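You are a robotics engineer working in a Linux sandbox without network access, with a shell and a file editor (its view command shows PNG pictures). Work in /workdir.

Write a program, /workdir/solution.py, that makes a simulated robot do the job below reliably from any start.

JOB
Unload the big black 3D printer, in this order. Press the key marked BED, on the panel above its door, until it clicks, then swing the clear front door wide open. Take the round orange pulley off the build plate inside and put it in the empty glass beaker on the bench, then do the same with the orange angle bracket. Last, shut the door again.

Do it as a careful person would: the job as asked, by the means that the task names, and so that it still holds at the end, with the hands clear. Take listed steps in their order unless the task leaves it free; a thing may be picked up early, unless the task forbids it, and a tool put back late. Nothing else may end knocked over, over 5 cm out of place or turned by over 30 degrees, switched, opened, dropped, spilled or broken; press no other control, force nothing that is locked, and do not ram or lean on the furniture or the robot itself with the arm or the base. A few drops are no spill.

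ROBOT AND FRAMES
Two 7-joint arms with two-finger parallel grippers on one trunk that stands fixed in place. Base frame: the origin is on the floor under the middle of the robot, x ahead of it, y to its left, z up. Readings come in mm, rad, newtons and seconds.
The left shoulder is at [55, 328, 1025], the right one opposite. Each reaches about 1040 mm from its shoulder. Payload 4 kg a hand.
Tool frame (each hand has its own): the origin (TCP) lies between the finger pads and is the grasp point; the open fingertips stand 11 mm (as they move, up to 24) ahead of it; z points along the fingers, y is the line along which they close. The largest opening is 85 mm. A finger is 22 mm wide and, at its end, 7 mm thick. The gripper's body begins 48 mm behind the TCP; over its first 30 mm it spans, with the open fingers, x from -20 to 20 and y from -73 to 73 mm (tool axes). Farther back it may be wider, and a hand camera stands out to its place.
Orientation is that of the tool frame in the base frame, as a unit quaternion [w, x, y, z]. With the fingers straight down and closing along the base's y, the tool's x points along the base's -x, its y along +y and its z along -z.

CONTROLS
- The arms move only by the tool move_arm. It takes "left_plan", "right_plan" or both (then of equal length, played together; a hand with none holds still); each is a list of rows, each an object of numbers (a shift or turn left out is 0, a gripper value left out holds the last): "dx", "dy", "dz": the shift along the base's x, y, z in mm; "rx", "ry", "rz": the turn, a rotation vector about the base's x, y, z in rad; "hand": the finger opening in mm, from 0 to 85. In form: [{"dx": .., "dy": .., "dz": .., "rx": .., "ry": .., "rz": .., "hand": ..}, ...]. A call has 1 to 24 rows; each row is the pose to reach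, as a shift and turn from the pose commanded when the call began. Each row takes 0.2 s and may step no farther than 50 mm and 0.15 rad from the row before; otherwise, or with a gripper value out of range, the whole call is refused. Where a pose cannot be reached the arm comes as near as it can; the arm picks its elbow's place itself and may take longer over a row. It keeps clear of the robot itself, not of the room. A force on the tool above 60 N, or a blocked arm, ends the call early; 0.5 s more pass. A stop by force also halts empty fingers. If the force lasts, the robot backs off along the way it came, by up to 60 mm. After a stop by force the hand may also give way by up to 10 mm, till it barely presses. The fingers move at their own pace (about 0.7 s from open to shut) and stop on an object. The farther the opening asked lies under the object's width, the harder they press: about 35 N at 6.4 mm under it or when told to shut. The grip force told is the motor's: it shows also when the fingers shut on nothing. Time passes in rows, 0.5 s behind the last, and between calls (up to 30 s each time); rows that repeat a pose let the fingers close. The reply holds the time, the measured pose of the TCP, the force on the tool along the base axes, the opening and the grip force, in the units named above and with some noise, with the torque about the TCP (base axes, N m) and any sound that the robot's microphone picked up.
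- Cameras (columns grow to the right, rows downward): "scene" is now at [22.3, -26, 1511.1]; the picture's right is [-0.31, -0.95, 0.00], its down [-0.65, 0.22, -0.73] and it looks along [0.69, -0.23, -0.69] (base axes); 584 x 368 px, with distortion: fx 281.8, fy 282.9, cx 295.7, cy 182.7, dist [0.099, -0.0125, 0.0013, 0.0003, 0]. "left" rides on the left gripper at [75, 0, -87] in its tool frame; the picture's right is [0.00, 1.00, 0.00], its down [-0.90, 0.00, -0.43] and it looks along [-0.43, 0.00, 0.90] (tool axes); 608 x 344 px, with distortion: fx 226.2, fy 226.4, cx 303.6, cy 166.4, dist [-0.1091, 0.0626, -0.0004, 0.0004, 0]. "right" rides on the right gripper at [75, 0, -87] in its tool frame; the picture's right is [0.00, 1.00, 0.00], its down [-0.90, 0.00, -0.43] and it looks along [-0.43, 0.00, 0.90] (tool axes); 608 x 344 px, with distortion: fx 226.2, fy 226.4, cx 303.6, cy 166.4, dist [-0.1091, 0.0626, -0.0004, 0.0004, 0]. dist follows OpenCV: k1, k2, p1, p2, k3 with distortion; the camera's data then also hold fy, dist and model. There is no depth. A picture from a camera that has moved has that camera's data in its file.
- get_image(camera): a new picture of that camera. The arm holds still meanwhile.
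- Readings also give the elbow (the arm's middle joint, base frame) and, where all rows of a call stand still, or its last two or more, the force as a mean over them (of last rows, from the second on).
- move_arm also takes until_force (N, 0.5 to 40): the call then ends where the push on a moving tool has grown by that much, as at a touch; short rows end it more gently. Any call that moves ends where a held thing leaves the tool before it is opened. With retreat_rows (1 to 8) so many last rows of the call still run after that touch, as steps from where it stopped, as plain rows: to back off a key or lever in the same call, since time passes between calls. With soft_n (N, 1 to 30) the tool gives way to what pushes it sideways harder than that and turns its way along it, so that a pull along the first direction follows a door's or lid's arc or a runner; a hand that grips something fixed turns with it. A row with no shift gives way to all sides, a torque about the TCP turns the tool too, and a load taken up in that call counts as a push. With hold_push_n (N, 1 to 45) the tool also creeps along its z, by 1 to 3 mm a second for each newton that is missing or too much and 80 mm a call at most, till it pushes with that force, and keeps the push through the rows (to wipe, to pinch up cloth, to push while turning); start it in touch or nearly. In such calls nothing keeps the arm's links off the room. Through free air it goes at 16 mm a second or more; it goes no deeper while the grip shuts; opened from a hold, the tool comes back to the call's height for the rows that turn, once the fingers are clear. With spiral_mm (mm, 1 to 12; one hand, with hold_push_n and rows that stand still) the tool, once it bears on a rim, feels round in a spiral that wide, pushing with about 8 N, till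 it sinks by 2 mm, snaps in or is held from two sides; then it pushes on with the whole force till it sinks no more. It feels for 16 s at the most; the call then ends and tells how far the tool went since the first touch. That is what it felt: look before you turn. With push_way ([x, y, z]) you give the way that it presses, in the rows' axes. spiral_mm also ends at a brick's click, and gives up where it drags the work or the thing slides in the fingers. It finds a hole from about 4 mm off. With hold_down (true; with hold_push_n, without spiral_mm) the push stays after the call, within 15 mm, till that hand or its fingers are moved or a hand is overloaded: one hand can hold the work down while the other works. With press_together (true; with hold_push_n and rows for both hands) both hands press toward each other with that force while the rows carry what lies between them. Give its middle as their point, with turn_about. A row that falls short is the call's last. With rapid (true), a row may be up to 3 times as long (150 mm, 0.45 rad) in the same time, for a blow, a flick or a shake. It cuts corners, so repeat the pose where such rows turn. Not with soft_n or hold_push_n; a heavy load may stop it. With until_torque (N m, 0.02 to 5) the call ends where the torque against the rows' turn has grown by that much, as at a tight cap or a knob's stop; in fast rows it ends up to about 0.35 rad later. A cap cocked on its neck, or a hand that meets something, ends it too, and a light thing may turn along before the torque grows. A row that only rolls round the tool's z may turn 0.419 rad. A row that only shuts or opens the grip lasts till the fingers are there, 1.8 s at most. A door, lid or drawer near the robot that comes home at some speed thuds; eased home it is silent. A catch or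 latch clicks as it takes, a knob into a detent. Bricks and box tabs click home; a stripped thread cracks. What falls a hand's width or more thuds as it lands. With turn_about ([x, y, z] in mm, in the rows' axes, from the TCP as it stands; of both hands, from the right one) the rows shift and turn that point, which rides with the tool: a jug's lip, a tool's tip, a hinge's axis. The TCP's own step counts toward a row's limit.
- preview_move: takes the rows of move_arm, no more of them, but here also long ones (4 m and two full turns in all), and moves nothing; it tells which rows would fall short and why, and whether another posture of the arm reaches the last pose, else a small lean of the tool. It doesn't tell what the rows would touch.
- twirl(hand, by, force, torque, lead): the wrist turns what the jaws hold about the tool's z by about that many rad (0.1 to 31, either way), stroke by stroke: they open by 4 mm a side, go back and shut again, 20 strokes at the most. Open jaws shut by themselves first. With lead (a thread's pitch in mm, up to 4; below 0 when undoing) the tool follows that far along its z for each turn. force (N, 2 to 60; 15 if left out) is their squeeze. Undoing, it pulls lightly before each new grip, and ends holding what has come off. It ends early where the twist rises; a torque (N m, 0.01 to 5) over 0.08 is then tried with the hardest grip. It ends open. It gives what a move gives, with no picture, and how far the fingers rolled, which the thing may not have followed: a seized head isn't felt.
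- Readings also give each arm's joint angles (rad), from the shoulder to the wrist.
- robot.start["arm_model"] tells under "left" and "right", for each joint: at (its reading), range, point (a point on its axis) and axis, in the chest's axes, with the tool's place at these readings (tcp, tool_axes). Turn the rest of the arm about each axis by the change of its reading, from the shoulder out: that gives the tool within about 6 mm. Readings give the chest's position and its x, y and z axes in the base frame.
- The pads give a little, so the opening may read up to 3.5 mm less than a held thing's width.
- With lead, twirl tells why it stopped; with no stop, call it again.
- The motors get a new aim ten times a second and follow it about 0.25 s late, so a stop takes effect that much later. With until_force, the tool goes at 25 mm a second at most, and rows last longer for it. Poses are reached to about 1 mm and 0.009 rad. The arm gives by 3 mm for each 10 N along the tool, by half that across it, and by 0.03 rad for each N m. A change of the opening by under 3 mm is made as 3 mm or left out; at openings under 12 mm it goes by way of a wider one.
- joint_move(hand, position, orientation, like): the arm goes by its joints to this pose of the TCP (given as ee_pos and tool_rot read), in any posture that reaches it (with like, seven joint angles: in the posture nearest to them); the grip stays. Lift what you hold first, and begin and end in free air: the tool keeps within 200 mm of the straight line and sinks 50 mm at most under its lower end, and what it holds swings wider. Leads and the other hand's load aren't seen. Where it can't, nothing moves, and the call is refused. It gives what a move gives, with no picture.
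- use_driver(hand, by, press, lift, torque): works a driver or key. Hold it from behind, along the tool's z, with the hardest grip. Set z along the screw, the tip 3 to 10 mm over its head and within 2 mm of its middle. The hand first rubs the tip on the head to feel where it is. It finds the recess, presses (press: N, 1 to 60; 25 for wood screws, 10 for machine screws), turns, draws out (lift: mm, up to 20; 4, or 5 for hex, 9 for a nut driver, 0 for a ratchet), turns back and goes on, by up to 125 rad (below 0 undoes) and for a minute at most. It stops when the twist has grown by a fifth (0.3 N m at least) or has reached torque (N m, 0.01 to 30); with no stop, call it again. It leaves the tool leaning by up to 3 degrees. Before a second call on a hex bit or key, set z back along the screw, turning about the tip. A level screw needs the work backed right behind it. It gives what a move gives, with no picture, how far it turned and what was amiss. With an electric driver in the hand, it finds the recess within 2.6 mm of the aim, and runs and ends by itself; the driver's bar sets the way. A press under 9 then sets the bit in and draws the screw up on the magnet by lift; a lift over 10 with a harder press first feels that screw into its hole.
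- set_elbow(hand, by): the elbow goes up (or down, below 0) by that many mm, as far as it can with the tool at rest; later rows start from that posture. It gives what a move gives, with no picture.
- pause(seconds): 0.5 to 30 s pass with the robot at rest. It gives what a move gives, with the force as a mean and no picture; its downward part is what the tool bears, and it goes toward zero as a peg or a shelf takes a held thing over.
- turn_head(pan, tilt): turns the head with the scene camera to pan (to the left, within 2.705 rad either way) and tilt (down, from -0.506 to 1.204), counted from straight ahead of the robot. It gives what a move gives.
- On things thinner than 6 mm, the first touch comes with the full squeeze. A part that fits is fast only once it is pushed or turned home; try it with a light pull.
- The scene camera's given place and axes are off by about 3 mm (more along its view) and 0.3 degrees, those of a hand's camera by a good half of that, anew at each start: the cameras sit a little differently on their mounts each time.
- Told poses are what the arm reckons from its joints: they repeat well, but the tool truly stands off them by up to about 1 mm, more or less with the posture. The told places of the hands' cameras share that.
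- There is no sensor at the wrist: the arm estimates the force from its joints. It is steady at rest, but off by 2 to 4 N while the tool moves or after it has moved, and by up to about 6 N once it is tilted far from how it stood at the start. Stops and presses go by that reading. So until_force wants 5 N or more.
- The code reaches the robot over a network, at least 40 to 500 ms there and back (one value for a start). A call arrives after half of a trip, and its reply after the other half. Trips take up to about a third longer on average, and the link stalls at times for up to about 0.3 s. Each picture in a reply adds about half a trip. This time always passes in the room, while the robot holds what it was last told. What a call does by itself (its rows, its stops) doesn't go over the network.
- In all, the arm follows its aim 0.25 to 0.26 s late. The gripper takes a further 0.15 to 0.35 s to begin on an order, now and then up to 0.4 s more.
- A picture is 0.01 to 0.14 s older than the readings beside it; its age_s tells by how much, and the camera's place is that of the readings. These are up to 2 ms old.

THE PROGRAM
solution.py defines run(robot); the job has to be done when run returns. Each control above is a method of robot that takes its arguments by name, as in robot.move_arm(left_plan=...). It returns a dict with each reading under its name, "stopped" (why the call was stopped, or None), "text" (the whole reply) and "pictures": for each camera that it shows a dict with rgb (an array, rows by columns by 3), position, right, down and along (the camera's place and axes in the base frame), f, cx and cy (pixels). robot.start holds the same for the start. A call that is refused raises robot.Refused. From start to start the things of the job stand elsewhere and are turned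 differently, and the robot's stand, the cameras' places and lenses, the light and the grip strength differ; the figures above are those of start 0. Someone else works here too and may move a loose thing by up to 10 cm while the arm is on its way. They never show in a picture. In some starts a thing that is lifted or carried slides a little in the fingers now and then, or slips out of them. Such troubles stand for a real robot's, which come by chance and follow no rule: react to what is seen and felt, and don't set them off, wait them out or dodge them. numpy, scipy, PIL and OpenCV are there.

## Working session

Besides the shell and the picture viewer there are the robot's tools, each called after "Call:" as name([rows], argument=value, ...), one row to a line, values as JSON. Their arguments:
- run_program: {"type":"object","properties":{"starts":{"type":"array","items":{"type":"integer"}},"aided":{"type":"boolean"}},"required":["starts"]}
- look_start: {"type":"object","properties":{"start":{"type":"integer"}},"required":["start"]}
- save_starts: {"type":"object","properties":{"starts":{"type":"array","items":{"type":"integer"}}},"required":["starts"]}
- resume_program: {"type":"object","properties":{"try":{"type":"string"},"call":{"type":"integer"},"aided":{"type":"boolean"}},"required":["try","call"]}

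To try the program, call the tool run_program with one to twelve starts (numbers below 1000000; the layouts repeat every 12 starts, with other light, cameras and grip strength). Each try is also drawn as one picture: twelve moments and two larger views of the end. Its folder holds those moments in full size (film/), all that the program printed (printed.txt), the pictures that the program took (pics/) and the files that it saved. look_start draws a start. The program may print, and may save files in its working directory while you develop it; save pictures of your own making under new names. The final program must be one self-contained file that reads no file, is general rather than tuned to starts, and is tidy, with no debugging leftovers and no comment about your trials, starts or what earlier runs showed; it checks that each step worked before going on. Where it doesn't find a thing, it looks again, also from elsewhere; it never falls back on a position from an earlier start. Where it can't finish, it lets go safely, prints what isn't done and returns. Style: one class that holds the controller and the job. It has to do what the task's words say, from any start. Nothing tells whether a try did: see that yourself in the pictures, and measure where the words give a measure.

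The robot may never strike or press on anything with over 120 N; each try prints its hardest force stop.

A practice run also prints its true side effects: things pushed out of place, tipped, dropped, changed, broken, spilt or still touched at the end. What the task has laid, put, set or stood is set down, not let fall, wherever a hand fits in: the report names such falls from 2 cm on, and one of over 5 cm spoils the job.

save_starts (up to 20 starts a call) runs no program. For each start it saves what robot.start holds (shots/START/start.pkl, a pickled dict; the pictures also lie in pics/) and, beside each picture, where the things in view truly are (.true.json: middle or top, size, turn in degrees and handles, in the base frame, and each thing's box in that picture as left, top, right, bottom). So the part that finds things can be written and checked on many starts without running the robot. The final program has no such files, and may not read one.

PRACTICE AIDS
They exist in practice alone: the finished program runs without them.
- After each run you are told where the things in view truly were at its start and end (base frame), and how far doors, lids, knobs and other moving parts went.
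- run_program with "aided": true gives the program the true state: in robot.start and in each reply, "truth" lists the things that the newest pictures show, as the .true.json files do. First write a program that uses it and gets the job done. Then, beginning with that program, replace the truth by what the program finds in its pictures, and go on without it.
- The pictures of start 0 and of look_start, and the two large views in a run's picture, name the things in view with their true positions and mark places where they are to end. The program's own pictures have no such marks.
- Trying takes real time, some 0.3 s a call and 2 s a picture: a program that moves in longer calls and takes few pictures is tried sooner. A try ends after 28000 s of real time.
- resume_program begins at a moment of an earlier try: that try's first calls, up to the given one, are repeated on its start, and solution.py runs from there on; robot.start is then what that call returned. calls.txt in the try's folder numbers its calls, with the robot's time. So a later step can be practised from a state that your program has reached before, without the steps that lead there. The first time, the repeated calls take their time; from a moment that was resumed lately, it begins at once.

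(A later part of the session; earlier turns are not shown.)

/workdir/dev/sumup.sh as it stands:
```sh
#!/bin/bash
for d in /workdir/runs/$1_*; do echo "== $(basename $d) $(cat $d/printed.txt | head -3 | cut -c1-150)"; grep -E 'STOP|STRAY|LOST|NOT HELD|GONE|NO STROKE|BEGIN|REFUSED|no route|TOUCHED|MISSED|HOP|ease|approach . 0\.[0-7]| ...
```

```bash
cd /workdir; wc -l dev/[a-z]_*.py solution.py; cat dev/g_job.py
```

```text
   136 dev/a_head.py
   353 dev/b_parts.py
   274 dev/c_plan.py
   119 dev/d_move.py
   138 dev/e_see.py
   343 dev/g_job.py
   309 dev/g_old.py
    18 dev/v_aided.py
    27 dev/x_dbg.py
    24 dev/y_door.py
     4 dev/z_run.py
  1394 solution.py
  3139 total
    # ---------------------------------------------------------------- the key

    def press_key(self):
        def path(pitch, roll):
            sin, cos = np.sin(np.radians(pitch)), np.cos(np.radians(pitch))
            lead, rise = tip_reach(0) * cos + 11 * sin, (tip_reach(0) * sin - 11 * cos) * (pitch > 0)
            touch = aim((KEY_X - lead, KEY_Y[2] - 1, KEY_Z + rise), 0, pitch, roll)
            return [shift(x=-d) @ touch for d in (100, 50, 10, -3)]

        attitudes = list(itertools.product((0, 12, 24), (0, 180)))
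        paths, costs = [path(*attitude) for attitude in attitudes], [roll / 600 for _, roll in attitudes]
        for hand in self.hands_for(paths, costs, gap=0, touching=True):
            self.calibrate(hand)
            self.take_turn(hand)
            self.grip(hand, 0)
            index = self.begin(hand, paths, costs, touching=True)
            if index is None:
                continue
            far, _, near, pressed = paths[index]
            for push in (10, 16, 22):
                self.survey([self.snap(hand)])
                self.log('  key survey',self.mounts[hand],self.fitq); self.perr() #DBG
                self.move(hand, [near], speed=20)
                self.move(hand, [shift(x=1 + push / 2) @ pressed], speed=2, until_force=push)
                clicked = "click" in self.heard
                self.show(hand,'key %s %s'%(attitudes[index],self.heard)) #DBG
                self.move(hand, [far], speed=20)
                if clicked or "click" in self.heard:
                    return
            raise RuntimeError("the BED key does not click")
        raise RuntimeError("no arm reaches the BED key")

    # ---------------------------------------------------------------- the door

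    @staticmethod
    def door_holds(by_edge):
        """Ways to hold the door, as (kind, tool pose on the shut door)."""
        holds = []
        for pitch, roll in list(itertools.product((0, 15, 30, 40), (0, 180))) + [(50, 180), (60, 180)]:
            lead = tip_reach(8) * np.cos(np.radians(pitch)) + 11 * np.sin(np.radians(pitch))
            holds.append(("handle", aim((-1 - lead, HANDLE[1], HANDLE[2] + pitch / 3), 0, pitch, roll)))
        if by_edge:
            places = [(360, 35), (360, 55)] + list(itertools.product((345, 290, 230), (55, 72, 90, 110)))
            holds += [("edge", aim((DOOR_MID_X, -radius, DOOR_TOP - 2), 90, pitch, roll))
                      for (radius, pitch), roll in itertools.product(places, (0, 180))]
        return holds

    def door_strokes(self, begin, end):
        """Holds, their tool paths (come, swing, leave) and the situation along these."""
        holds = self.door_holds(min(begin, end) > 20)
        swing = np.linspace(begin, end, int(abs(end - begin) / 6) + 2).tolist()
        angles, backs = [begin] * 2 + swing + [end] * 2, [55, 28] + [0] * len(swing) + [28, 55]
        paths = [[door_frame(angle) @ hold @ shift(z=-back) for angle, back in zip(angles, backs)] for _, hold in holds]
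        return holds, paths, {"doors": angles, "gap": 36, "touching": True}

    def plan_swing(self, goal, failed):
        """The cheapest series of (hand, angle) that brings the door to this angle, or None."""
        stops = [angle for angle in (25, 40, 55, 70) if (angle - self.door) * (goal - angle) > 0]
        best = {self.door: (0.0, [])}
        for end in sorted(stops, key=lambda angle: abs(angle - self.door)) + [goal]:
            for begin in [angle for angle in best if abs(end - angle) >= 20 or end == goal]:
                _, paths, situation = self.door_strokes(begin, end)
                for hand in HANDS:
                    ranked = self.rank_strokes(hand, paths, seeds=1200, partner_parked=True, **situation)
                    if len(ranked) > 2 and (hand, begin, end) not in failed:
                        cost = best[begin][0] + 0.3 + ranked[2][0] ** 2
                        if end not in best or cost < best[end][0]:
                            best[end] = (cost, best[begin][1] + [(hand, end)])
        return best[goal][1] if goal in best else None

    def move_door(self, goal):
        failed = []
        for _ in range(8):
            swings = self.plan_swing(goal, failed)
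            self.log(swings) #DBG
            for hand, end in swings or []:
                stroke = (hand, self.door, end)
                if not self.swing_door(hand, end):
                    failed.append(stroke)
                    break
            if swings is None:
                failed = []
            elif self.door == goal:
                return
        raise RuntimeError("no arm can swing the door on")

    def pinch_door(self, hand, hold):
        """Closes the fingers on the door, going deeper if they miss it. Gives the hold that took, or None."""
        at = door_frame(self.door)
        self.move(hand, [at @ hold @ shift(z=-8)], speed=15)
        for deeper in (0, 8, 16):
            tried = hold @ shift(z=deeper)
            if self.move(hand, [at @ tried], speed=3, until_force=7):
                tried = np.linalg.inv(at) @ self.tool(hand) @ shift(z=-3)
                self.show(hand,'  TOUCHED DOOR') #DBG
                self.move(hand, [at @ tried], speed=3)
            unloaded = self.force(hand)
            if 2 < self.grip(hand, 0) < 13:
                self.show(hand,'pinched') #DBG
                return tried, unloaded
            self.show(hand,'  MISSED DOOR') #DBG
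            self.grip(hand, 36)
        return None, None

    def swing_door(self, hand, end):
        """Swings the door to this angle with one hold and lets go of it. Tells whether it got there."""
        self.take_turn(hand)
        self.grip(hand, 36)
        holds, paths, situation = self.door_strokes(self.door, end)
        index = self.begin(hand, paths, seeds=4000, **situation)
        if index is None:
            return False
        kind = holds[index][0]
        self.log('  door',hand,kind,index,self.door,end) #DBG
        hold, unloaded = self.pinch_door(hand, holds[index][1])
        if hold is None:
            raise RuntimeError("the fingers miss the door")
        if kind == "edge":
            self.grip(hand, 14)
        stopped = None
        for stop in np.linspace(self.door, end, int(abs(end - self.door) / 20) + 2)[1:]:
            aside = (self.force(hand) - unloaded) @ door_frame(self.door)[:3, 1]
            if kind == "handle" and abs(aside) > 6:
                self.log('   ease',self.door,aside) #DBG
                hold = shift(y=np.clip(aside / SIDE_STIFFNESS, -3, 3)) @ hold
            angles = np.linspace(self.door, stop, int(abs(stop - self.door) / 2.5) + 2)[1:]
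            stopped = self.move(hand, [door_frame(angle) @ hold for angle in angles])
            if self.heard or np.linalg.norm(self.force(hand))>10: self.show(hand,'%.0f %s'%(stop,self.heard)) #DBG
            if stopped:
                swung = self.tool(hand) @ np.linalg.inv(hold)
                self.door = float(np.degrees(np.arctan2(swung[0, 1], swung[0, 0])))
                break
            self.door = float(stop)
        held = 2 < self.grip(hand, 0) < 13
        home = self.door != 0 or self.move(hand, [shift(x=10) @ hold], speed=2, until_force=8)
        if self.door==0: self.show(hand,'home '+self.heard) #DBG
        self.move(hand, [door_frame(self.door) @ hold], gap=36, rest=3)
        self.move(hand, [door_frame(self.door) @ hold @ shift(z=-55)], speed=15)
        if not held or not home:
            raise RuntimeError("the door has left the fingers" if not held else "the door does not meet its frame")
        return not stopped

    # ---------------------------------------------------------------- the parts

    def pick_paths(self, poses, width, near):
        """For these grasps, the tool paths (come, take, leave) and their costs; none that meets a near point."""
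        paths, costs = [], []
        for grasp, cost in poses:
            ahead, sunk = unit(grasp[:3, 2] * (1, 1, 0)), max(PLATE_Z + 15 - grasp[2, 3], 0)
            away = grasp[:3, 2] / min(grasp[2, 2], -0.7)
            path = [shift(*(-back * ahead + (0, 0, up) + back / 70 * sunk * away)) @ grasp
                    for back, up in ((70, 24), (35, 18), (0, 0), (0, 5 if sunk else 16), (35, 20), (70, 22))]
            balls = np.array(HAND_BALLS + sum(finger_balls(width + 24), []), float)
            room = min(ball_distance(apply(np.linalg.inv(T), near), balls).min() for T in path + line(*path[1:3], 3))
            if room > -4:
                paths.append(path)
                costs.append(cost + max(14 - room, 0) / 8)
        return paths, costs

    def place_paths(self, name, in_hand, width, leans=LEANS, yaws=range(-180, 180, 10)):
        """Ways to bring the held part over the beaker and lower it: attitudes, tool paths and costs."""
        points = apply(in_hand, np.vstack(SHAPES[name]))
        attitudes, paths, costs = [], [], []
        for lean in leans:
            T, depth, play = release_pose(points, width + 8, *lean)
            level = abs((T @ in_hand)[2, 2]) if name == "pulley" else 0
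            for yaw in yaws if play > 2.5 and depth > -3 else ():
                rim = shift(*self.beaker, BEAKER_RIM_Z) @ turn("z", yaw)
                attitudes.append(([lean], [yaw]))
                paths.append([rim @ shift(-back, 0, up) @ T for back, up in ((50, depth + 24), (0, depth + 22), (0, 0))])
                costs.append(-depth / 50 - min(play, 8) / 4 - 2 * level)
                self.info=(lean,yaw,round(depth),round(play,1)) #DBG
        return attitudes, paths, costs

    def choose_grasp(self, name, part, near):
        """What serves best both to take the part and to put it in the beaker: the hand, the width
        gripped, the part's pose in the tool's frame, the tool paths and their costs."""
        options, on_plate = [], part[2, 3] > PLATE_Z - 5
        for pitch in (25, 29, 34, 40) if on_plate else (20, 35, 50, 65, 80):
            for (width, poses), hand in itertools.product(grasps(name, part, pitch), HANDS):
                situation = {"touching": True, "partner_parked": True}
                paths, costs = self.pick_paths(poses, width, near)
                picks = self.rank_strokes(hand, paths, costs, 800, gap=width + 24, **situation)
                if picks:
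                    in_hand = np.linalg.inv(poses[0][0]) @ part
                    _, ways, way_costs = self.place_paths(name, in_hand, width)
                    places = self.rank_strokes(hand, ways, way_costs, gap=width + 8, **situation)
                    if places:
                        options.append((picks[0][0] + places[0][0], hand, width, in_hand, paths, costs))
                        self.log('  carrier',name,hand,pitch,width,round(picks[0][0],2),round(places[0][0],2),len(places)) #DBG
        if not options:
            raise RuntimeError(f"no arm reaches both the {name} and the beaker")
        return min(options, key=lambda option: option[0])[1:]

    def pick(self, name):
        """Takes a part and lifts it out. Gives the hand, the width gripped and the part's pose in the tool's
        frame, or None if the part has moved away or is not held."""
        part, near = self.find_part(name)
        hand, width, in_hand, paths, costs = self.choose_grasp(name, part, near)
        self.calibrate(hand)
        self.take_turn(hand)
        self.grip(hand, width + 24)
        index = self.begin(hand, paths, costs, touching=True)
        if index is None:
            return None
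        path = np.array(paths[index])
        round_from_above = name == "pulley" and abs(part[2, 2]) > 0.9
        for k in range(3):
            stopped = self.move(hand, [path[k]], speed=10, until_force=12)
            seen, match = fit_part([self.look(hand)], name, part, np.eye(4), SLIDING if round_from_above else ON_SUPPORT)
            self.log('  approach',k,round(match,2),(seen-part)[:2,3],np.degrees(rotation_between(part,seen)[2]).round(1),stopped,self.terr(name,seen)) #DBG
            if stopped or match < 0.6 or np.linalg.norm((seen - part)[:3, 3]) > (18, 10, 6)[k]:
                self.move(hand, path[k::-1], speed=10)
                return None
            path, part = seen @ np.linalg.inv(part) @ path, seen
        self.move(hand, [path[2]], speed=10)
        if abs(self.grip(hand, 0) - width) < min(5, width / 2):
            self.show(hand,'gripped') #DBG
            self.carry(name, hand, in_hand)
            self.way_back = path[:3]
            self.move(hand, path[3:], speed=10)
            if not self.lost_load(hand):
                return hand, width, self.held_pose(name, hand, self.look(hand), in_hand)
        self.show(hand,'  NOT HELD') #DBG
        self.grip(hand, width + 24)
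        self.move(hand, path[:1], speed=10)
        return None

    def carry(self, name, hand, in_hand):
        points = apply(in_hand, np.vstack(SHAPES[name]))
        middle = (points.min(0) + points.max(0)) / 2
        self.load[hand] = (*middle, np.linalg.norm(points - middle, axis=1).max())

    def held_pose(self, name, hand, view, in_hand):
        """The held part's pose in the tool's frame as this view shows it, starting from the last one known."""
        tool, best = self.tool(hand), (0.75, in_hand)
        for swing in (0, -20, 20, -45, 45):
            pads = shift(z=10)
            guess = tool @ pads @ turn("y", swing) @ np.linalg.inv(pads) @ in_hand
            pose, match = fit_part([view], name, guess, tool, IN_FINGERS)
            best = max(best, (match - abs(swing) / 1000, np.linalg.inv(tool) @ pose), key=lambda item: item[0])
            if best[0] > 0.9:
                break
        self.log('  in hand',round(best[0],2),(best[1]-in_hand)[:3,3],np.degrees(rotation_between(in_hand,best[1])).round(1),self.gap(hand),self.terr(name,tool@best[1])) #DBG
        self.carry(name, hand, best[1])
        return best[1]

    def follow_beaker(self, view):
        """Checks in a view that the beaker is still there and refines its place. False if it is gone."""
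        middle, shown, found = fit_rim([view], self.beaker)
        self.log('  rim',middle-self.beaker,round(shown,2),round(found,2),self.berr(middle)) #DBG
        if shown > 0.3 and found > 0.5:
            self.beaker = middle
        return shown < 0.15 or found > 0.4

    def place(self, name, hand, width, in_hand):
        """Lowers the held part into the beaker and lets it go. Tells whether it is seen in there afterwards."""
        for _ in range(5):
            attitudes, paths, costs = self.place_paths(name, in_hand, width)
            index = self.begin(hand, paths, costs, gap=width + 8, touching=True)
            if self.load[hand] is None or self.lost_load(hand):
                return False
            if index is None:
                continue
            path, views, there = paths[index], [], True
            for k in range(3):
                stopped = self.move(hand, [path[k]], speed=4 if k == 2 else 10, until_force=7)
                if self.lost_load(hand):
                    break
                views.append(self.look(hand))
                there = self.follow_beaker(views[k])
                if k == 2 or not there:
                    break
                in_hand = self.held_pose(name, hand, views[k], in_hand)
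                fresh = self.place_paths(name, in_hand, width, *attitudes[index])[1]
                self.log('  place',k,self.info,len(fresh)) #DBG
                if stopped or not fresh or not self.works(hand, fresh[0][k + 1:], gap=width + 8, touching=True):
                    break
                path = fresh[0]
            if k == 2 and there and self.load[hand] is not None:
                self.show(hand,'lowered') #DBG
                if not stopped or self.tool(hand)[2, 3] < path[1][2, 3] - 27:
                    self.grip(hand, width + 8)
                    self.load[hand] = None
            if self.load[hand] is None:
                return self.landed(hand, path[:k], views)
            self.move(hand, path[k::-1], speed=10)
            if not there:
                self.log('  BEAKER GONE') #DBG
                self.find_beaker(hand)
        raise RuntimeError(f"the {name} can't be lowered into the beaker")

    def landed(self, hand, poses, earlier_views):
        """Draws back through these poses, and tells whether the beaker then shows more orange than it did."""
        gained = 0
        for pose, earlier in list(zip(poses, earlier_views))[::-1]:
            self.move(hand, [pose], speed=10)
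            view = self.look(hand)
            gained = max(gained, (orange_in_beaker(view, self.beaker) & ~earlier["orange"]).sum())
            self.log('  gained',(orange_in_beaker(view, self.beaker) & ~earlier["orange"]).sum(),self.heard) #DBG
        self.tell(hand) #DBG
        return gained > 60

    def unload(self, name):
        if self.beaker is None:
            self.find_beaker()
        for _ in range(7):
            held = self.pick(name)
            if held and self.place(name, *held):
                return
        raise RuntimeError(f"the {name} keeps getting away")

    # ---------------------------------------------------------------- the job

    def let_go(self):
        """Sets a held part back where it was taken, opens the fingers and draws the hands clear."""
        for hand in HANDS:
            if self.load[hand] is not None:
                if self.begin(hand, [self.way_back], touching=True) is None:
                    print(f"The {hand} hand keeps its part, as it can't set it down.")
                    continue
                self.move(hand, self.way_back, speed=5, until_force=6)
                self.load[hand] = None
            if self.parked[hand] or not self.sightings:
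                continue
            self.grip(hand, min(max(self.gap(hand) + 20, 36), 85))
            self.move(hand, [self.tool(hand) @ shift(z=-50)], until_force=10)

    def work(self):
        steps = [("find the printer", self.find_printer),
                 ("press the BED key", self.press_key),
                 ("open the door", lambda: self.move_door(DOOR_OPEN)),
                 ("put the pulley in the beaker", lambda: self.unload("pulley")),
                 ("put the bracket in the beaker", lambda: self.unload("bracket")),
                 ("shut the door", lambda: self.move_door(0.0)),
                 ("draw the arms back", lambda: [self.park(hand) for hand in HANDS])]
        for k, (_, step) in enumerate(steps):
            try:
                step()
            except (RuntimeError, self.robot.Refused) as trouble:
                print(f"Stopped, since {trouble}. Not done: {', '.join(what for what, _ in steps[k:])}.")
                self.let_go()
                return
```

```bash
cd /workdir; for s in 124 125 129; do echo "=== $s"; sed -n '/carrier/,$p' runs/023_start$s/log.txt | sed 's/  */ /g' | cut -c1-260 | head -70; done
```

```text
=== 124
[226.3] carrier pulley left 25 44 0.18 -3.66 1207
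[226.3] carrier pulley left 29 44 0.19 -3.76 1175
[226.3] carrier pulley left 34 44 0.18 -3.73 1141
[226.3] carrier pulley left 40 44 0.41 -3.66 1084
[246.0] calibrated left 3 [ 1.81 0.57 -3.14 -0.16 0.19 0.19] (np.float64(18.5), 70)
[246.0] printer err [ 1.2 -0.1] -0.15
[256.5] approach 0 0.99 [-2.25 -3.24] 0.0 None 
[258.7] approach 1 0.99 [-0.09 0.32] 0.0 None 
[261.8] approach 2 0.98 [-0.08 -0.43] 0.0 None 
[264.8] gripped left P[ 126.1 -141.6 939. ] F[-0.3 -1.1 0.2] gap 43.6 gf 38.4 stop None
[269.1] in hand 0.99 [ 1.84 1.38 -3.24] [-0.2 2.8 -0.6] 43.6 
[289.5] HOP STOPPED thud left P[ 36.7 423.1 1273.1] F[-0.8 -1.3 0.1] gap 2.9 gf 2.1 stop stopped (left hand): the held thing left the tool; the commanded pose is now the measured 
[289.5] BEGIN failed left 1890 0.4588977241670512
[290.9] LOST LOAD left [ 37.26 421.1 1274.1 ]
[290.9] NO STROKE left 1
[305.9] parts [0.8, np.float64(0.984451219512195)] {'pulley': None, 'bracket': (array([ 142.53, -233.28, 914. ]), array([ 1. , -0.06, 0. ]), array([0., 0., 1.]))}
[312.1] parts [0.8, np.float64(0.9899566069889396)] {'pulley': None, 'bracket': (array([ 140.66, -232.93, 914. ]), array([1. , 0.03, 0. ]), array([0., 0., 1.]))}
[319.0] parts [0.8, np.float64(0.996984318455971)] {'pulley': None, 'bracket': (array([ 139.62, -232.94, 914. ]), array([ 1. , -0.04, 0. ]), array([0., 0., 1.]))}
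[332.0] parts [0.8, 0.8] {'pulley': None, 'bracket': None}
=== 125
[190.1] carrier pulley left 25 44 0.09 -3.81 786
[190.1] carrier pulley left 29 44 0.1 -3.76 828
[190.1] carrier pulley left 34 44 0.1 -3.78 758
[190.1] carrier pulley left 40 44 0.3 -3.8 782
[207.2] approach 0 0.99 [-0.61 -0.12] 0.0 None 
[209.6] approach 1 0.99 [-0.71 -0.2 ] 0.0 None 
[212.2] approach 2 1.0 [-0.16 -0.11] 0.0 None 
[215.2] gripped left P[ 122.8 -144.1 936.9] F[1. 2.1 1.5] gap 43.5 gf 26.6 stop None
[219.3] in hand 0.99 [ 2.28 2.26 -2.15] [-0.3 1.6 -1.4] 43.5 
[241.2] rim [1.9 0.48] 0.54 0.62 
[241.2] in hand 0.99 [-1.52 1.04 2.46] [-0.7 1.6 -1.3] 43.2 
[241.2] place 0 ((20, 0), -10, 1, 9.8) 1
[245.7] rim [-1.98 -1.11] 0.22 0.81 
[245.7] in hand 0.98 [-0.16 0.33 0.9 ] [-0.5 1.4 -1.2] 43.2 
[245.7] place 1 ((20, 0), -10, 2, 9.6) 1
[249.3] rim [-1.9 -0.65] 0.17 0.92 
[249.3] lowered left P[101.2 160.2 928.4] F[2. 1.9 2.7] gap 43.2 gf 25.3 stop None
[252.8] gained 1830 
[254.9] gained 21 
[272.1] parts [0.8, np.float64(0.9884714496030831)] {'pulley': None, 'bracket': (array([ 140.68, -233.73, 914. ]), array([1. , 0.06, 0. ]), array([0., 0., 1.]))}
[272.1] carrier bracket left 25 5 0.09 -2.55 192
[272.1] carrier bracket left 29 5 0.12 -2.56 181
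[272.1] carrier bracket left 34 5 0.14 -2.59 243
[272.1] carrier bracket left 40 5 0.43 -2.63 239
[282.3] approach 0 0.97 [-0.3 0.35] -3.0 None 
[284.7] approach 1 0.97 [-0.39 -0.05] -0.4 None 
[287.3] approach 2 0.92 [-0.77 -0.53] -0.2 None 
[290.3] gripped left P[ 109.2 -211.4 945.3] F[1. 1.9 1.7] gap 5.1 gf 23.0 stop None
[292.4] MOVE STOPPED None left P[ 60.7 -211. 967. ] F[1.8 2.3 1.9] gap 0.0 gf 21.2 stop stopped in row 8 (left hand): the held thing left the tool; the commanded pose is now the 
[293.9] LOST LOAD left [ 60.87 -210.86 967.1 ]
[293.9] NOT HELD left P[ 60.9 -210.9 967.1] F[1.7 2.1 2. ] gap 0.0 gf 21.5 stop None
[303.4] parts [0.8, np.float64(0.8722463395594143)] {'pulley': None, 'bracket': (array([ 118.32, -235.97, 914. ]), array([0.99, 0.15, 0. ]), array([0., 0., 1.]))}
[303.4] carrier bracket left 25 5 0.06 -2.51 204
[303.4] carrier bracket left 29 5 0.04 -2.54 185
[303.4] carrier bracket left 34 5 0.04 -2.55 242
[303.4] carrier bracket left 40 5 0.12 -2.65 271
[313.8] approach 0 0.82 [-0.37 1.66] -0.1 None 
[316.2] approach 1 0.87 [-1.84 0.06] -1.9 None 
[318.7] approach 2 0.88 [-3.01 0.39] -2.8 None 
[321.9] gripped left P[ 82.9 -213.2 952.2] F[1.3 2.5 1.9] gap 5.1 gf 23.7 stop None
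[325.0] MOVE STOPPED None thud left P[ 12.8 -217. 974.5] F[1.5 1.7 0.9] gap 0.0 gf 21.1 stop stopped in row 10 (left hand): the held thing left the tool; the commanded pose is now the
[325.6] MOVE STOPPED None left P[ 12.8 -217. 974.4] F[1.6 1.6 0.8] gap 0.0 gf 21.3 stop stopped in row 1 (left hand): the held thing left the tool; the commanded pose is now the 
[325.6] LOST LOAD left [ 12.78 -217.05 974.4 ]
[325.6] NOT HELD left P[ 12.8 -217. 974.4] F[1.6 1.6 0.8] gap 0.0 gf 21.3 stop stopped in row 1 (left hand): the held thing left the tool; the commanded pose is now the 
[337.6] parts [0.8, 0.8] {'pulley': None, 'bracket': None}
[344.9] parts [0.8, 0.8] {'pulley': None, 'bracket': None}
[350.5] parts [0.8, 0.8] {'pulley': None, 'bracket': None}
[361.5] parts [np.float64(0.9986824769433464), 0.8] {'pulley': (array([117.24, 150.56, 810. ]), array([-0.75, -0.66, 0. ]), array([0., 0., 1.])), 'bracket': None}
=== 129
[167.1] carrier pulley left 25 44 0.15 -3.4 415
[167.1] carrier pulley left 29 44 0.53 -3.54 404
[167.1] carrier pulley left 34 44 0.13 -3.51 431
[167.1] carrier pulley left 40 44 0.31 -3.55 437
[184.9] approach 0 0.98 [-1.72 -1.47] 0.0 None 
[187.1] approach 1 0.99 [-0.32 0.45] 0.0 None 
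[189.5] approach 2 0.98 [ 0.06 -0.04] 0.0 None 
[192.5] gripped left P[ 125.8 -141.5 939.6] F[ 0. -0.1 0.6] gap 43.7 gf 42.4 stop None
[196.6] in hand 0.99 [ 3.62 0.49 -2.71] [-0.2 1.7 -0.2] 43.7 
[220.8] rim [ 0.61 -0.34] 0.82 0.69 
[220.8] in hand 1.0 [-3.43 0.7 4.06] [ 0.4 -0.3 0.3] 42.5 
[220.8] place 0 ((60, 0), 10, 10, 8.8) 1
[225.1] rim [-0.66 -0.6 ] 0.35 1.0 
[225.1] in hand 1.0 [ 2.14 -0.34 -0.51] [0. 8.2 0.3] 42.5 
[225.1] place 1 ((60, 0), 10, 5, 9.1) 1
[228.9] rim [ 0.27 -0.36] 0.51 0.81 
[228.9] lowered left P[114.2 150.7 933.8] F[3.2 0.1 1. ] gap 42.5 gf 38.4 stop None
[232.1] gained 20 
[234.1] gained 1199 
[251.6] parts [0.8, np.float64(0.9729824640898999)] {'pulley': None, 'bracket': (array([ 141.24, -233.72, 914. ]), array([ 1., -0., 0.]), array([0., 0., 1.]))}
[251.6] carrier bracket left 25 5 0.59 -0.74 11
[251.6] carrier bracket left 29 5 0.41 -1.01 12
[251.6] carrier bracket left 34 5 0.53 -0.96 13
[251.6] carrier bracket left 40 5 0.3 -0.9 41
[260.9] approach 0 0.98 [-1.45 0.73] -0.1 None 
[263.1] approach 1 0.99 [-0.43 -0.36] 0.2 None 
[265.4] approach 2 0.99 [-0.31 0.25] 0.4 None 
[268.4] gripped left P[ 110.5 -210.9 952.4] F[0.3 0.6 0.4] gap 4.8 gf 40.1 stop None
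[270.1] MOVE STOPPED None left P[ 71.3 -211.1 972.8] F[ 2.6 -0.2 0. ] gap 0.0 gf 34.7 stop stopped in row 7 (left hand): the held thing left the tool; the commanded pose is now the 
[271.5] LOST LOAD left [ 71.56 -211.15 972.9 ]
[271.5] NOT HELD left P[ 71.6 -211.1 972.9] F[2.5 0.1 0.2] gap 0.0 gf 34.3 stop None
[280.4] parts [0.8, np.float64(0.9352930726926862)] {'pulley': None, 'bracket': (array([ 128.53, -235.64, 914. ]), array([0.98, 0.21, 0. ]), array([0., 0., 1.]))}
[280.4] carrier bracket left 25 5 1.29 -0.9 8
[280.4] carrier bracket left 29 5 1.07 -0.74 8
[280.4] carrier bracket left 34 5 0.89 -1.05 11
[280.4] carrier bracket left 40 5 0.61 -1.15 40
[290.3] approach 0 0.99 [0.31 1.03] 1.4 None 
[292.5] approach 1 0.99 [-1.2 -0.19] 1.4 None 
[294.8] approach 2 0.98 [0.12 0.42] 0.1 None 
[297.8] gripped left P[ 93.8 -216.8 952. ] F[1.3 0.1 0.6] gap 5.3 gf 39.9 stop None
[301.8] in hand 0.98 [ 4.26 -0.27 -5.96] [-1.1 7.2 2.1] 4.8 
[321.7] rim [0.72 2.94] 0.62 0.67 
[321.7] in hand 0.91 [-7.72 -0.51 4.48] [ 3.8 -10. -2.3] 4.8 
[321.7] place 0 ((50, 45), 10, 46, 4.4) 1
[326.0] rim [-0.55 -0.63] 0.46 0.91 
[326.0] in hand 0.88 [-1.07 0.51 1.88] [-0.9 -3.5 -0.3] 4.8 
[326.0] place 1 ((50, 45), 10, 46, 4.1) 1
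[331.8] rim [0.43 0.42] 0.46 1.0 
[331.8] lowered left P[108.1 157.4 929.7] F[ 1.7 -0.4 0. ] gap 4.8 gf 40.1 stop None
[336.0] gained 65 
[337.9] gained 401 
[337.9] [('right', 55), ('left', 25), ('right', 0.0)]
[365.8] door right edge 32 110.0 55
[370.4] pinched right P[-217.4 74.8 1161. ] F[-2.8 -0.6 -2.1] gap 4.8 gf 41.6 stop None
[418.0] door left handle 6 55.0 25
[423.6] pinched left P[-310.2 -185.3 1068.5] F[-0. 2.1 2.1] gap 7.9 gf 42.3 stop None
[469.1] door right handle 8 25.0 0.0
[473.6] pinched right P[-174.9 -317.3 1072. ] F[-0.5 -4. -1.2] gap 7.9 gf 42.3 stop None
[477.3] 0 click right P[ -24.5 -362. 1071.6] F[-0.8 -4.2 -0.4] gap 7.9 gf 43.3 stop None
[480.1] home right P[ -23.3 -362. 1071.6] F[-3.4 -2.7 -1.2] gap 7.9 gf 43.2 stop stopped in row 4 (right hand): the force on the tool changed by as much as was asked; the 
```

```bash
cd /workdir; cat dev/b_parts.py
```

```text
def box_corners(xs, ys, zs):
    return np.array(list(itertools.product(xs, ys, zs)), float)


# The parts as convex pieces, with the origin in the middle of the face they were printed on.
CIRCLE = np.array([(np.cos(a), np.sin(a), 0) for a in np.linspace(0, 2 * np.pi, 24, endpoint=False)])
SHAPES = {
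    "pulley": [np.vstack([r * CIRCLE + (0, 0, low), r * CIRCLE + (0, 0, high)])
               for r, low, high in ((22, 0, 4), (17, 4, 16), (22, 16, 20))],
    "bracket": [box_corners((-15, 15), (20, 25), (0, 35)), box_corners((-15, 15), (-25, 25), (0, 4)),
                np.array([(x, y, z) for x in (-2, 2) for y, z in ((20, 4), (20, 28), (-15, 4))], float)],
}
# The ways in which each part can lie, as the direction that then points down.
RESTS = {"pulley": [(0, 0, -1), (1, 0, 0)], "bracket": [(0, 0, -1), (0, 1, 0), (1, 0, 0), (-1, 0, 0), (0, -31, 45)]}
# What a part can lie on: x range, y range and height of the build plate, the printer's floor and the bench.
SUPPORTS = [((70, 318), (-308, -68), PLATE_Z), ((0, 110), (-376, 0), FLOOR_Z), ((12, 400), (42, 400), BENCH_Z)]
BEAKER_INNER, BEAKER_OUTER, BEAKER_RIM_Z = 33.0, 36.0, BENCH_Z + 95
RIM_RADIUS = (BEAKER_INNER + BEAKER_OUTER) / 2
# How far a part may shift and turn from a guess: on a level support, and between the fingers (tool axes).
ON_SUPPORT, SLIDING, IN_FINGERS = (30, 30, 0, 0, 0, 40), (30, 30, 0, 0, 0, 0), (5, 1, 5, 2, 8, 2)
SIDE_STIFFNESS = 6.7
DOOR_OPEN, GREATEST_DEPTH = 110.0, 46.0
LAST=[] #DBG

# Attitudes of the tool (yaw, pitch, roll) from which a hand's camera looks at things.
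PANEL_SIGHTS = list(itertools.product((-25, 0, 25), (10, 25, 40), (0, 180)))
PLATE_SIGHTS = list(itertools.product((-25, 0, 25), (15, 25, 35), (0,)))
SIGHTS_FROM_ABOVE = list(itertools.product(range(-180, 180, 30), (50, 65, 80), (0,)))
# Pitch and roll of the tool with which a part may be lowered into the beaker.
LEANS = list(itertools.product(range(20, 91, 10), range(-180, 180, 15)))

# The panel's looks: y range, z range and colour of its frame, band, key plate, display, lettering and logo.
PANEL_PAINT = [
    ((-418, 42), (1163, 1310), (0.20, 0.20, 0.20)), ((-372, -1), (1163, 1263), (0.24, 0.34, 0.36)),
    ((-242, -11.7), (1178, 1246), (0.55, 0.55, 0.53)), ((-92.7, -16.7), (1195.2, 1233.2), (0.15, 0.15, 0.15)),
    ((-90.2, -19.2), (1197.7, 1230.7), (0.57, 0.62, 0.53)), ((-335, -266), (1211, 1220), (0.46, 0.5, 0.5)),
    ((-323, -266), (1195, 1202), (0.48, 0.52, 0.52)),
] + [((-362.3 + 2 * k, -341.3 - 2 * k), (1206.3 + 5.8 * k, 1210.3 + 5.8 * k), (0.65, 0.65, 0.65)) for k in range(4)]
PANEL_MIDDLE = np.array([0.0, -188.0, 1213.0])
# Patches of the panel that serve as landmarks: middle, half width, half height.
LANDMARKS = [((-2, -20, 1213), 22, 25), ((-2, -85, 1213), 16, 25), ((-2, -137, 1213), 36, 15),
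             ((-2.5, -210, 1213), 26, 15), ((1, -352, 1216), 15, 15)]


def panel_pattern(points, blur):
    """What the panel shows on a grid of its points; blur is in steps of that grid."""
    y, z = points[..., 1], points[..., 2]
    pattern = np.zeros(points.shape, np.float32)
    for (y0, y1), (z0, z1), colour in PANEL_PAINT:
        pattern[(y0 < y) & (y < y1) & (z0 < z) & (z < z1)] = colour
    for key_y in KEY_Y:
        pattern[np.hypot(y - key_y, z - KEY_Z) < KEY_RADIUS] = 0.25
    return cv2.GaussianBlur(pattern, (0, 0), blur)


def upright_grid(middle, half_y, half_z, step):
    """Points of an upright plane in rows and columns, as seen from the front."""
    y, z = np.meshgrid(np.arange(-half_y, half_y + 0.01, step), np.arange(-half_z, half_z + 0.01, step))
    return middle - np.stack([0 * y, y, z], -1)


# A view is a picture with "pose", the camera's frame (x right, y down, z along), and its lens.

def project(view, points):
    """The pixels at which a view shows these points; far outside for those that it can't show."""
    local = (np.asarray(points, float) - view["pose"][:3, 3]) @ view["pose"][:3, :3]
    x, y = (local[..., k] / np.maximum(local[..., 2], 1) for k in (0, 1))
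    k1, k2, p1, p2, k3 = view["dist"]
    r2 = x * x + y * y
    radial = 1 + r2 * (k1 + r2 * (k2 + r2 * k3))
    bent = np.stack([x * radial + 2 * p1 * x * y + p2 * (r2 + 2 * x * x),
                     y * radial + 2 * p2 * x * y + p1 * (r2 + 2 * y * y)], -1)
    pixels = bent * view["lens"].diagonal()[:2] + view["lens"][:2, 2]
    return np.where(((r2 < 3.5) & (local[..., 2] > 1))[..., None], pixels, -1e3)


def sight_lines(view, pixels):
    flat = cv2.undistortPoints(np.asarray(pixels, float).reshape(-1, 1, 2), view["lens"], view["dist"])[:, 0]
    return unit(np.c_[flat, np.ones(len(flat))] @ view["pose"][:3, :3].T)


def sample(view, image, points, outside=0.0):
    """An image of a view, read at a grid of points."""
    pixels = project(view, points).astype(np.float32)
    return cv2.remap(image.astype(np.float32, copy=False), pixels, None, cv2.INTER_LINEAR, borderValue=(outside,) * 3)


def hidden_by(view, balls):
    """Mask of the pixels that these balls cover."""
    height, width = view["rgb"].shape[:2]
    pixels = np.stack(np.meshgrid(np.arange(1.5, width, 4), np.arange(1.5, height, 4)), -1)
    centres = balls[:, :3] - view["pose"][:3, 3]
    along = sight_lines(view, pixels) @ centres.T
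    covered = ((along > 0) & ((centres ** 2).sum(1) - along ** 2 < balls[:, 3] ** 2)).any(1)
    return cv2.resize(covered.reshape(pixels.shape[:2]).astype(np.float32), (width, height)) > 0.5


def search_panel(view):
    """Where the printer stands in the view's frame: its frame there and how well its panel matches."""
    height = np.array([0, 0, 1232])
    pattern = panel_pattern(upright_grid(PANEL_MIDDLE * (1, 1, 0) + height, 208, 64, 1), 4)
    image = np.minimum(view["rgb"], 0.8)
    image[view["hidden"]] = 0.3
    image = cv2.GaussianBlur(image, (0, 0), 1)
    eye = view["pose"][:3, 3] * (1, 1, 0)
    heading = np.degrees(np.arctan2(view["pose"][1, 2], view["pose"][0, 2]))
    strip, coarse, found = upright_grid(height, 904, 64, 8), pattern[::8, ::8].copy(), []
    for yaw, distance in itertools.product(heading + np.arange(-70, 71, 7), np.arange(150, 1100, 12)):
        plane = shift(*eye) @ turn("z", yaw) @ shift(x=distance)
        match = cv2.matchTemplate(sample(view, image, apply(plane, strip), 0.3), coarse, cv2.TM_CCOEFF_NORMED)[0]
        found.append((match.max(), plane @ shift(y=696 - 8 * match.argmax())))
    points, fine = upright_grid(height, 208, 64, 4), pattern[::4, ::4]

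    def moved(frame, change):
        return frame @ shift(*change[:2]) @ turn("z", change[2] / 3)

    def mismatch(change, frame):
        placed = apply(moved(frame, change), points)
        seen = sample(view, view["hidden"], placed, 1) < 0.1
        if seen.mean() < 0.35:
            return 1.0
        a, b = sample(view, image, placed)[seen], fine[seen]
        a, b = a - a.mean(0), b - b.mean(0)
        return -(a * b).sum() / np.sqrt((a * a).sum() * (b * b).sum() + 1e-9) * seen.mean() ** 0.1

    fits = [(optimize.minimize(mismatch, np.zeros(3), (frame,), "Nelder-Mead",
                               options={"initial_simplex": 6 * np.eye(4, 3), "xatol": 0.2, "fatol": 1e-3}), frame)
            for _, frame in sorted(found, key=lambda item: -item[0])[:12]]
    fit, frame = min(fits, key=lambda item: item[0].fun)
    return moved(frame, fit.x) @ shift(y=-PANEL_MIDDLE[1]), -fit.fun


def find_landmarks(view, reach):
    """The panel's landmarks within this reach of where they are expected: their points and pixels."""
    def peak(a, b, c):
        return (a - c) / (2 * (a - 2 * b + c) - 1e-9)

    grey, found = view["rgb"].mean(2), []
    for middle, half_y, half_z in LANDMARKS:
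        pattern = panel_pattern(upright_grid(middle, half_y, half_z, 0.5), 2).mean(2)
        around = sample(view, grey, upright_grid(middle, half_y + reach, half_z + reach, 0.5))
        match = cv2.matchTemplate(around, pattern, cv2.TM_CCOEFF_NORMED)
        i, j = np.add(np.unravel_index(match[1:-1, 1:-1].argmax(), np.subtract(match.shape, 2)), 1)
        seen = np.add(middle, (0, reach - (j + peak(*match[i, j - 1:j + 2])) / 2,
                               reach - (i + peak(*match[i - 1:i + 2, j])) / 2))
        if match[i, j] > 0.62 and sample(view, np.ones_like(grey), upright_grid(seen, half_y, half_z, 2)).min() > 0.99:
            found.append((*middle, *project(view, seen)))
    return np.reshape(found, (-1, 5))


def orange_mask(view):
    """The pixels that have the parts' colour, also where a lamp's glare pales it."""
    rgb = cv2.GaussianBlur(view["rgb"] ** 2, (0, 0), 0.6)
    greys = rgb[(rgb.min(2) > 0.65 * rgb.max(2)) & (rgb.max(2) > 0.08) & (rgb.max(2) < 0.9)]
    cast = np.median(np.vstack([greys / greys[:, :1], np.ones(3)]), 0)
    red, green, blue = np.moveaxis(rgb / cast, 2, 0)
    excess = red - green
    redness = excess / (red + 0.03)
    strong = redness[(redness > 0.35) & (excess > 0.06)]
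    least = max(0.26, 0.6 * np.percentile(strong, 75)) if strong.size else 1
    glaring = (red > 0.75) & (excess > 0.13) & (excess > 0.3 * (red - blue + 0.08))
    blur, glow = (share * cv2.dilate(excess, np.ones((size, size))) for share, size in ((0.5, 3), (0.17, 41)))
    return ((redness > least) | glaring) & (excess > np.maximum(0.03, np.maximum(blur, glow)))


def outlines(view):
    """The outlines of a view's orange patches as pixels, without those at the picture's edge or at the robot."""
    unsure = ndimage.binary_dilation(view["hidden"], iterations=2, border_value=1)
    contours, _ = cv2.findContours(view["orange"].astype(np.uint8), cv2.RETR_EXTERNAL, cv2.CHAIN_APPROX_NONE)
    kept = [c[~unsure[c[:, 0, 1], c[:, 0, 0]], 0].astype(float) for c in contours if cv2.contourArea(c) > 25]
    return [pixels for pixels in kept if len(pixels) > 15]


def outside_part(view, name, pose, pixels):
    """How far each pixel lies outside the silhouette of a part in this pose, below 0 inside."""
    distances = []
    for piece in SHAPES[name]:
        corners = project(view, apply(pose, piece))
        hull = corners[cv2.convexHull(corners.astype(np.float32), returnPoints=False)[:, 0]]
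        edges = np.roll(hull, -1, 0) - hull
        normals = edges[:, ::-1] * (1, -1) / (np.linalg.norm(edges, axis=1, keepdims=True) + 1e-9)
        distances.append((pixels @ normals.T - (hull * normals).sum(1)).max(1))
    return np.min(distances, 0)


def part_match(view, name, pose):
    """From 0 to 1: how well the orange pixels agree with a part in this pose. None if it is hardly in sight."""
    corners = project(view, apply(pose, np.vstack(SHAPES[name])))
    low = np.maximum(corners.min(0) - 6, 0).astype(int)
    high = np.minimum(corners.max(0) + 7, view["rgb"].shape[1::-1]).astype(int)
    u, v = (a.ravel() for a in np.meshgrid(np.arange(low[0], high[0]), np.arange(low[1], high[1])))
    distance = outside_part(view, name, pose, np.c_[u, v])
    inside, around = distance < -0.5, (distance > 1) & (distance < 6)
    orange, shown = view["orange"][v, u], ~view["hidden"][v, u]
    if corners.min() < -200 or (inside & shown).sum() < max(40, 0.15 * inside.sum()):
        return None
    return (inside & shown & orange).sum() / ((inside & shown).sum() + (around & shown & orange).sum())


def fit_part(views, name, pose, frame, spreads):
    """Fits a part's pose to the views' outlines. It may shift (mm) and turn (degrees) along the axes of
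    the frame by about the spreads. Gives the pose and how well it matches."""
    spreads, middle = np.array(spreads, float), apply(pose, np.vstack(SHAPES[name])).mean(0)
    free = np.flatnonzero(spreads)

    def moved(x):
        change = np.zeros(6)
        change[free] = x * spreads[free]
        T = shift(*(middle + frame[:3, :3] @ change[:3]))
        T[:3, :3] = Rotation.from_rotvec(frame[:3, :3] @ np.radians(change[3:])).as_matrix()
        return T @ shift(*-middle) @ pose

    def misfits(x, near, scale):
        off = np.concatenate([outside_part(view, name, moved(x), pixels) + 0.5 for view, pixels in zip(views, near)])
        return np.r_[off / np.sqrt(1 + (off / scale) ** 2) * np.sqrt(40 / len(off)), x]

    x = np.zeros(len(free))
    for scale in (5, 1.5):
        near = [pixels[np.abs(outside_part(view, name, moved(x), pixels)) < 3 * scale]
                for view in views for pixels in [np.vstack([np.empty((0, 2))] + view["outlines"])]]
        if sum(map(len, near)) < 15:
            return pose, 0.0
        x = optimize.least_squares(misfits, x, args=(near, scale), method="lm", ftol=1e-3, max_nfev=120).x
    matches = [m for m in (part_match(view, name, moved(x)) for view in views) if m is not None]
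    return moved(x), np.mean(matches) if matches else 0.0


def lying(name, down, yaw):
    """A part's pose when it lies with this direction down, turned by yaw, with its middle over the origin."""
    T = np.eye(4)
    T[:3, :3] = Rotation.align_vectors([(0, 0, -1)], [unit(down)])[0].as_matrix()
    points = apply(T, np.vstack(SHAPES[name]))
    return turn("z", yaw) @ shift(*-points.mean(0)[:2], -points[:, 2].min()) @ T


def search_part(views, name):
    """The pose in which the views show a part lying, or None. In doubt, it lies as it was printed."""
    best = (0.8, None)
    for down in RESTS[name]:
        guesses, doubt = [], 0.08 * (down != RESTS[name][0])
        for view, (xs, ys, z) in itertools.product(views, SUPPORTS):
            for pixels in view["outlines"]:
                eye, ray = view["pose"][:3, 3], sight_lines(view, pixels.mean(0))[0]
                x, y, _ = eye + ray * (z + 12 - eye[2]) / min(ray[2], -0.01)
                if xs[0] < x < xs[1] and ys[0] < y < ys[1]:
                    poses = [shift(x, y, z) @ lying(name, down, yaw) for yaw in range(0, 360, 20)]
                    misfit = [np.abs(outside_part(view, name, pose, pixels)).mean() for pose in poses]
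                    guesses += [(misfit[k], poses[k]) for k in np.argsort(misfit)[:3]]
        for _, guess in sorted(guesses, key=lambda item: item[0])[:12]:
            pose, match = fit_part(views, name, guess, np.eye(4), ON_SUPPORT)
            best = max(best, (match - doubt, pose), key=lambda item: item[0])
        if best[0] > 0.93:
            break
    LAST.append(best[0]) #DBG
    return best[1]


def in_free_sight(view, points):
    """Which points of a grid are in the picture and hidden neither by the robot nor by a part."""
    return sample(view, view["hidden"] | view["orange"], points, 1) < 0.01


def search_rim(views, around, reach):
    """Looks for the beaker's rim, a thin dark ring, within this reach of a point. Gives what fit_rim gives."""
    side = np.arange(-reach - 45, reach + 46.0)
    grid = np.stack(np.meshgrid(around[0] + side, around[1] + side, [BEAKER_RIM_Z], indexing="ij"), -1)[:, :, 0]
    radius = np.hypot(*np.meshgrid(*[np.arange(-45, 46.0)] * 2))
    ring, flanks = (np.exp(-0.5 * (np.abs(radius - RIM_RADIUS) - off) ** 2).astype(np.float32) for off in (0, 4.5))
    total = 0
    for view in views:
        grey = cv2.GaussianBlur(sample(view, view["rgb"].mean(2), grid), (0, 0), 0.7)
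        closed = cv2.morphologyEx(grey, cv2.MORPH_CLOSE, cv2.getStructuringElement(cv2.MORPH_ELLIPSE, (7, 7)))
        lines = np.minimum((closed - grey) / (closed + 0.2), 0.1) * in_free_sight(view, grid)
        total = total + cv2.matchTemplate(lines, ring / ring.sum() - flanks / flanks.sum(), cv2.TM_CCORR)
    i, j = np.unravel_index(total.argmax(), total.shape)
    return fit_rim(views, grid[i + 45, j + 45, :2])


def fit_rim(views, middle):
    """Refines the rim's middle. Gives it, the share of the rim in sight, and the share of that which is found."""
    angles, offsets = np.linspace(0, 2 * np.pi, 72, endpoint=False), np.arange(-8, 8.1, 0.25)
    outward = np.c_[np.cos(angles), np.sin(angles)]
    for _ in range(2):
        flat = middle + outward[:, None] * (RIM_RADIUS + offsets)[:, None]
        points = np.dstack([flat, np.full(flat.shape[:2], BEAKER_RIM_Z)])
        grey = np.vstack([sample(view, cv2.GaussianBlur(view["rgb"].mean(2), (0, 0), 0.6), points) for view in views])
        shown = np.vstack([in_free_sight(view, points[:, 16:-16]) for view in views]).all(1)
        grey = ndimage.uniform_filter1d(grey, 7)
        flank = np.minimum(grey[:, :-28], grey[:, 28:])
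        dip = (flank - grey[:, 14:-14]) / (flank + 0.2)
        off, ways = offsets[14:-14][dip.argmax(1)], np.tile(outward, (len(views), 1))
        dark = shown & (dip.max(1) > 0.02)
        step = optimize.least_squares(lambda x: np.r_[ways[dark] @ x - off[dark], 0.2 * x], np.zeros(2),
                                      loss="cauchy", f_scale=0.7).x
        middle = middle + step
    found = dark & (np.abs(ways @ step - off) < 1.5)
    LAST.append(np.median(off[found]) if found.any() else 0) #DBG
    return middle, shown.mean(), found.sum() / max(shown.sum(), 1)


def orange_in_beaker(view, beaker):
    """Mask of the orange pixels that lie within the beaker's silhouette."""
    ends = np.vstack([BEAKER_OUTER * CIRCLE + (*beaker, z) for z in (BENCH_Z, BEAKER_RIM_Z)])
    inside = np.zeros(view["orange"].shape, np.uint8)
    cv2.fillConvexPoly(inside, cv2.convexHull(project(view, ends).astype(np.int32)), 1)
    return view["orange"] & (inside > 0)


def pinches(name, part):
    """Where the fingers can close across a lying part: a point, the line of closing (part's frame), the width."""
    if name == "pulley":
        flat = abs(part[2, 2]) > 0.9
        return [((0, 0, 10), CIRCLE[:12], 44) if flat else ((0, 0, 10), [(0, 0, 1)], 20)]
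    if abs(part[2, 0]) > 0.9:
        return [((0, 0, 2), [(0, 1, 0)], 50), ((0, 22.5, 17.5), [(0, 0, 1)], 35)]
    return [((0, 20, 4), [(1, 0, 0)], 30)]


def grasps(name, part, pitch):
    """Ways to take a lying part with the fingers so pitched: the width, and tool poses that hold it alike,
    each with a cost. Fingers that come askew turn the part as they close; the first pose is a straight one."""
    sin, cos = np.sin(np.radians(pitch)), np.cos(np.radians(pitch))
    support, ways = apply(part, np.vstack(SHAPES[name]))[:, 2].min(), []
    if name == "bracket" and part[2, 2] > 0.9:
        by_wall = aim((5.5 - 11 * sin, 0, 31 - 11 * cos), 0, pitch)
        ways += [(5, [(part @ shift(-9 * way, 22.5) @ turn("z", 90 - 90 * way + askew) @ by_wall, abs(askew) / 20)
                      for askew in (0, -10, 10, -20, 20)]) for way in (1, -1)]
    for point, lines, width in pinches(name, part):
        x, y, z = apply(part, point)
        across = np.array(lines) @ part[:3, :3].T
        sides = [[shift(x, y, max(z - 8, support + 4)) @ turn("z", yaw + side) @ aim((11 * sin, 0, 11 * cos), 0, pitch)
                  for yaw in np.degrees(np.arctan2(across[:, 1], across[:, 0]))] for side in (-90, 90)]
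        alike = [sides[0] + sides[1]] if name == "pulley" else sides
        ways += [(width, [(tip, 0) for tip in tips]) for tips in alike]
    return [(width, [(tip @ shift(z=-tip_reach(width)), cost) for tip, cost in tips]) for width, tips in ways]


def release_pose(points, gap, pitch, roll):
    """The tool pose, from the middle of the beaker's rim, that has the held points as deep in it as the hand
    allows. With it that depth and the part's play to the glass."""
    pads = [(x, s * (gap / 2 + 3.7), tip_reach(gap) - back, 4)
            for s in (-1, 1) for x in (-8, 0, 8) for back in range(3, 40, 7)]
    balls, T = np.array(HAND_BALLS + finger_balls(gap)[0] + pads, float), aim((0, 0, 0), 0, pitch, roll)
    held, centres = apply(T, points), apply(T, balls[:, :3])
    middle, radius = cv2.minEnclosingCircle(held[:, :2].astype(np.float32))
    off_wall, reach = np.abs(np.linalg.norm(centres[:, :2] - middle, axis=1) - RIM_RADIUS), balls[:, 3] + 6
    over_rim = np.sqrt(np.maximum(reach ** 2 - off_wall ** 2, 0)) - centres[:, 2]
    height = over_rim[off_wall < reach].max(initial=-held[:, 2].min() - GREATEST_DEPTH)
    return shift(-middle[0], -middle[1], height) @ T, -height - held[:, 2].min(), BEAKER_INNER - radius
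```

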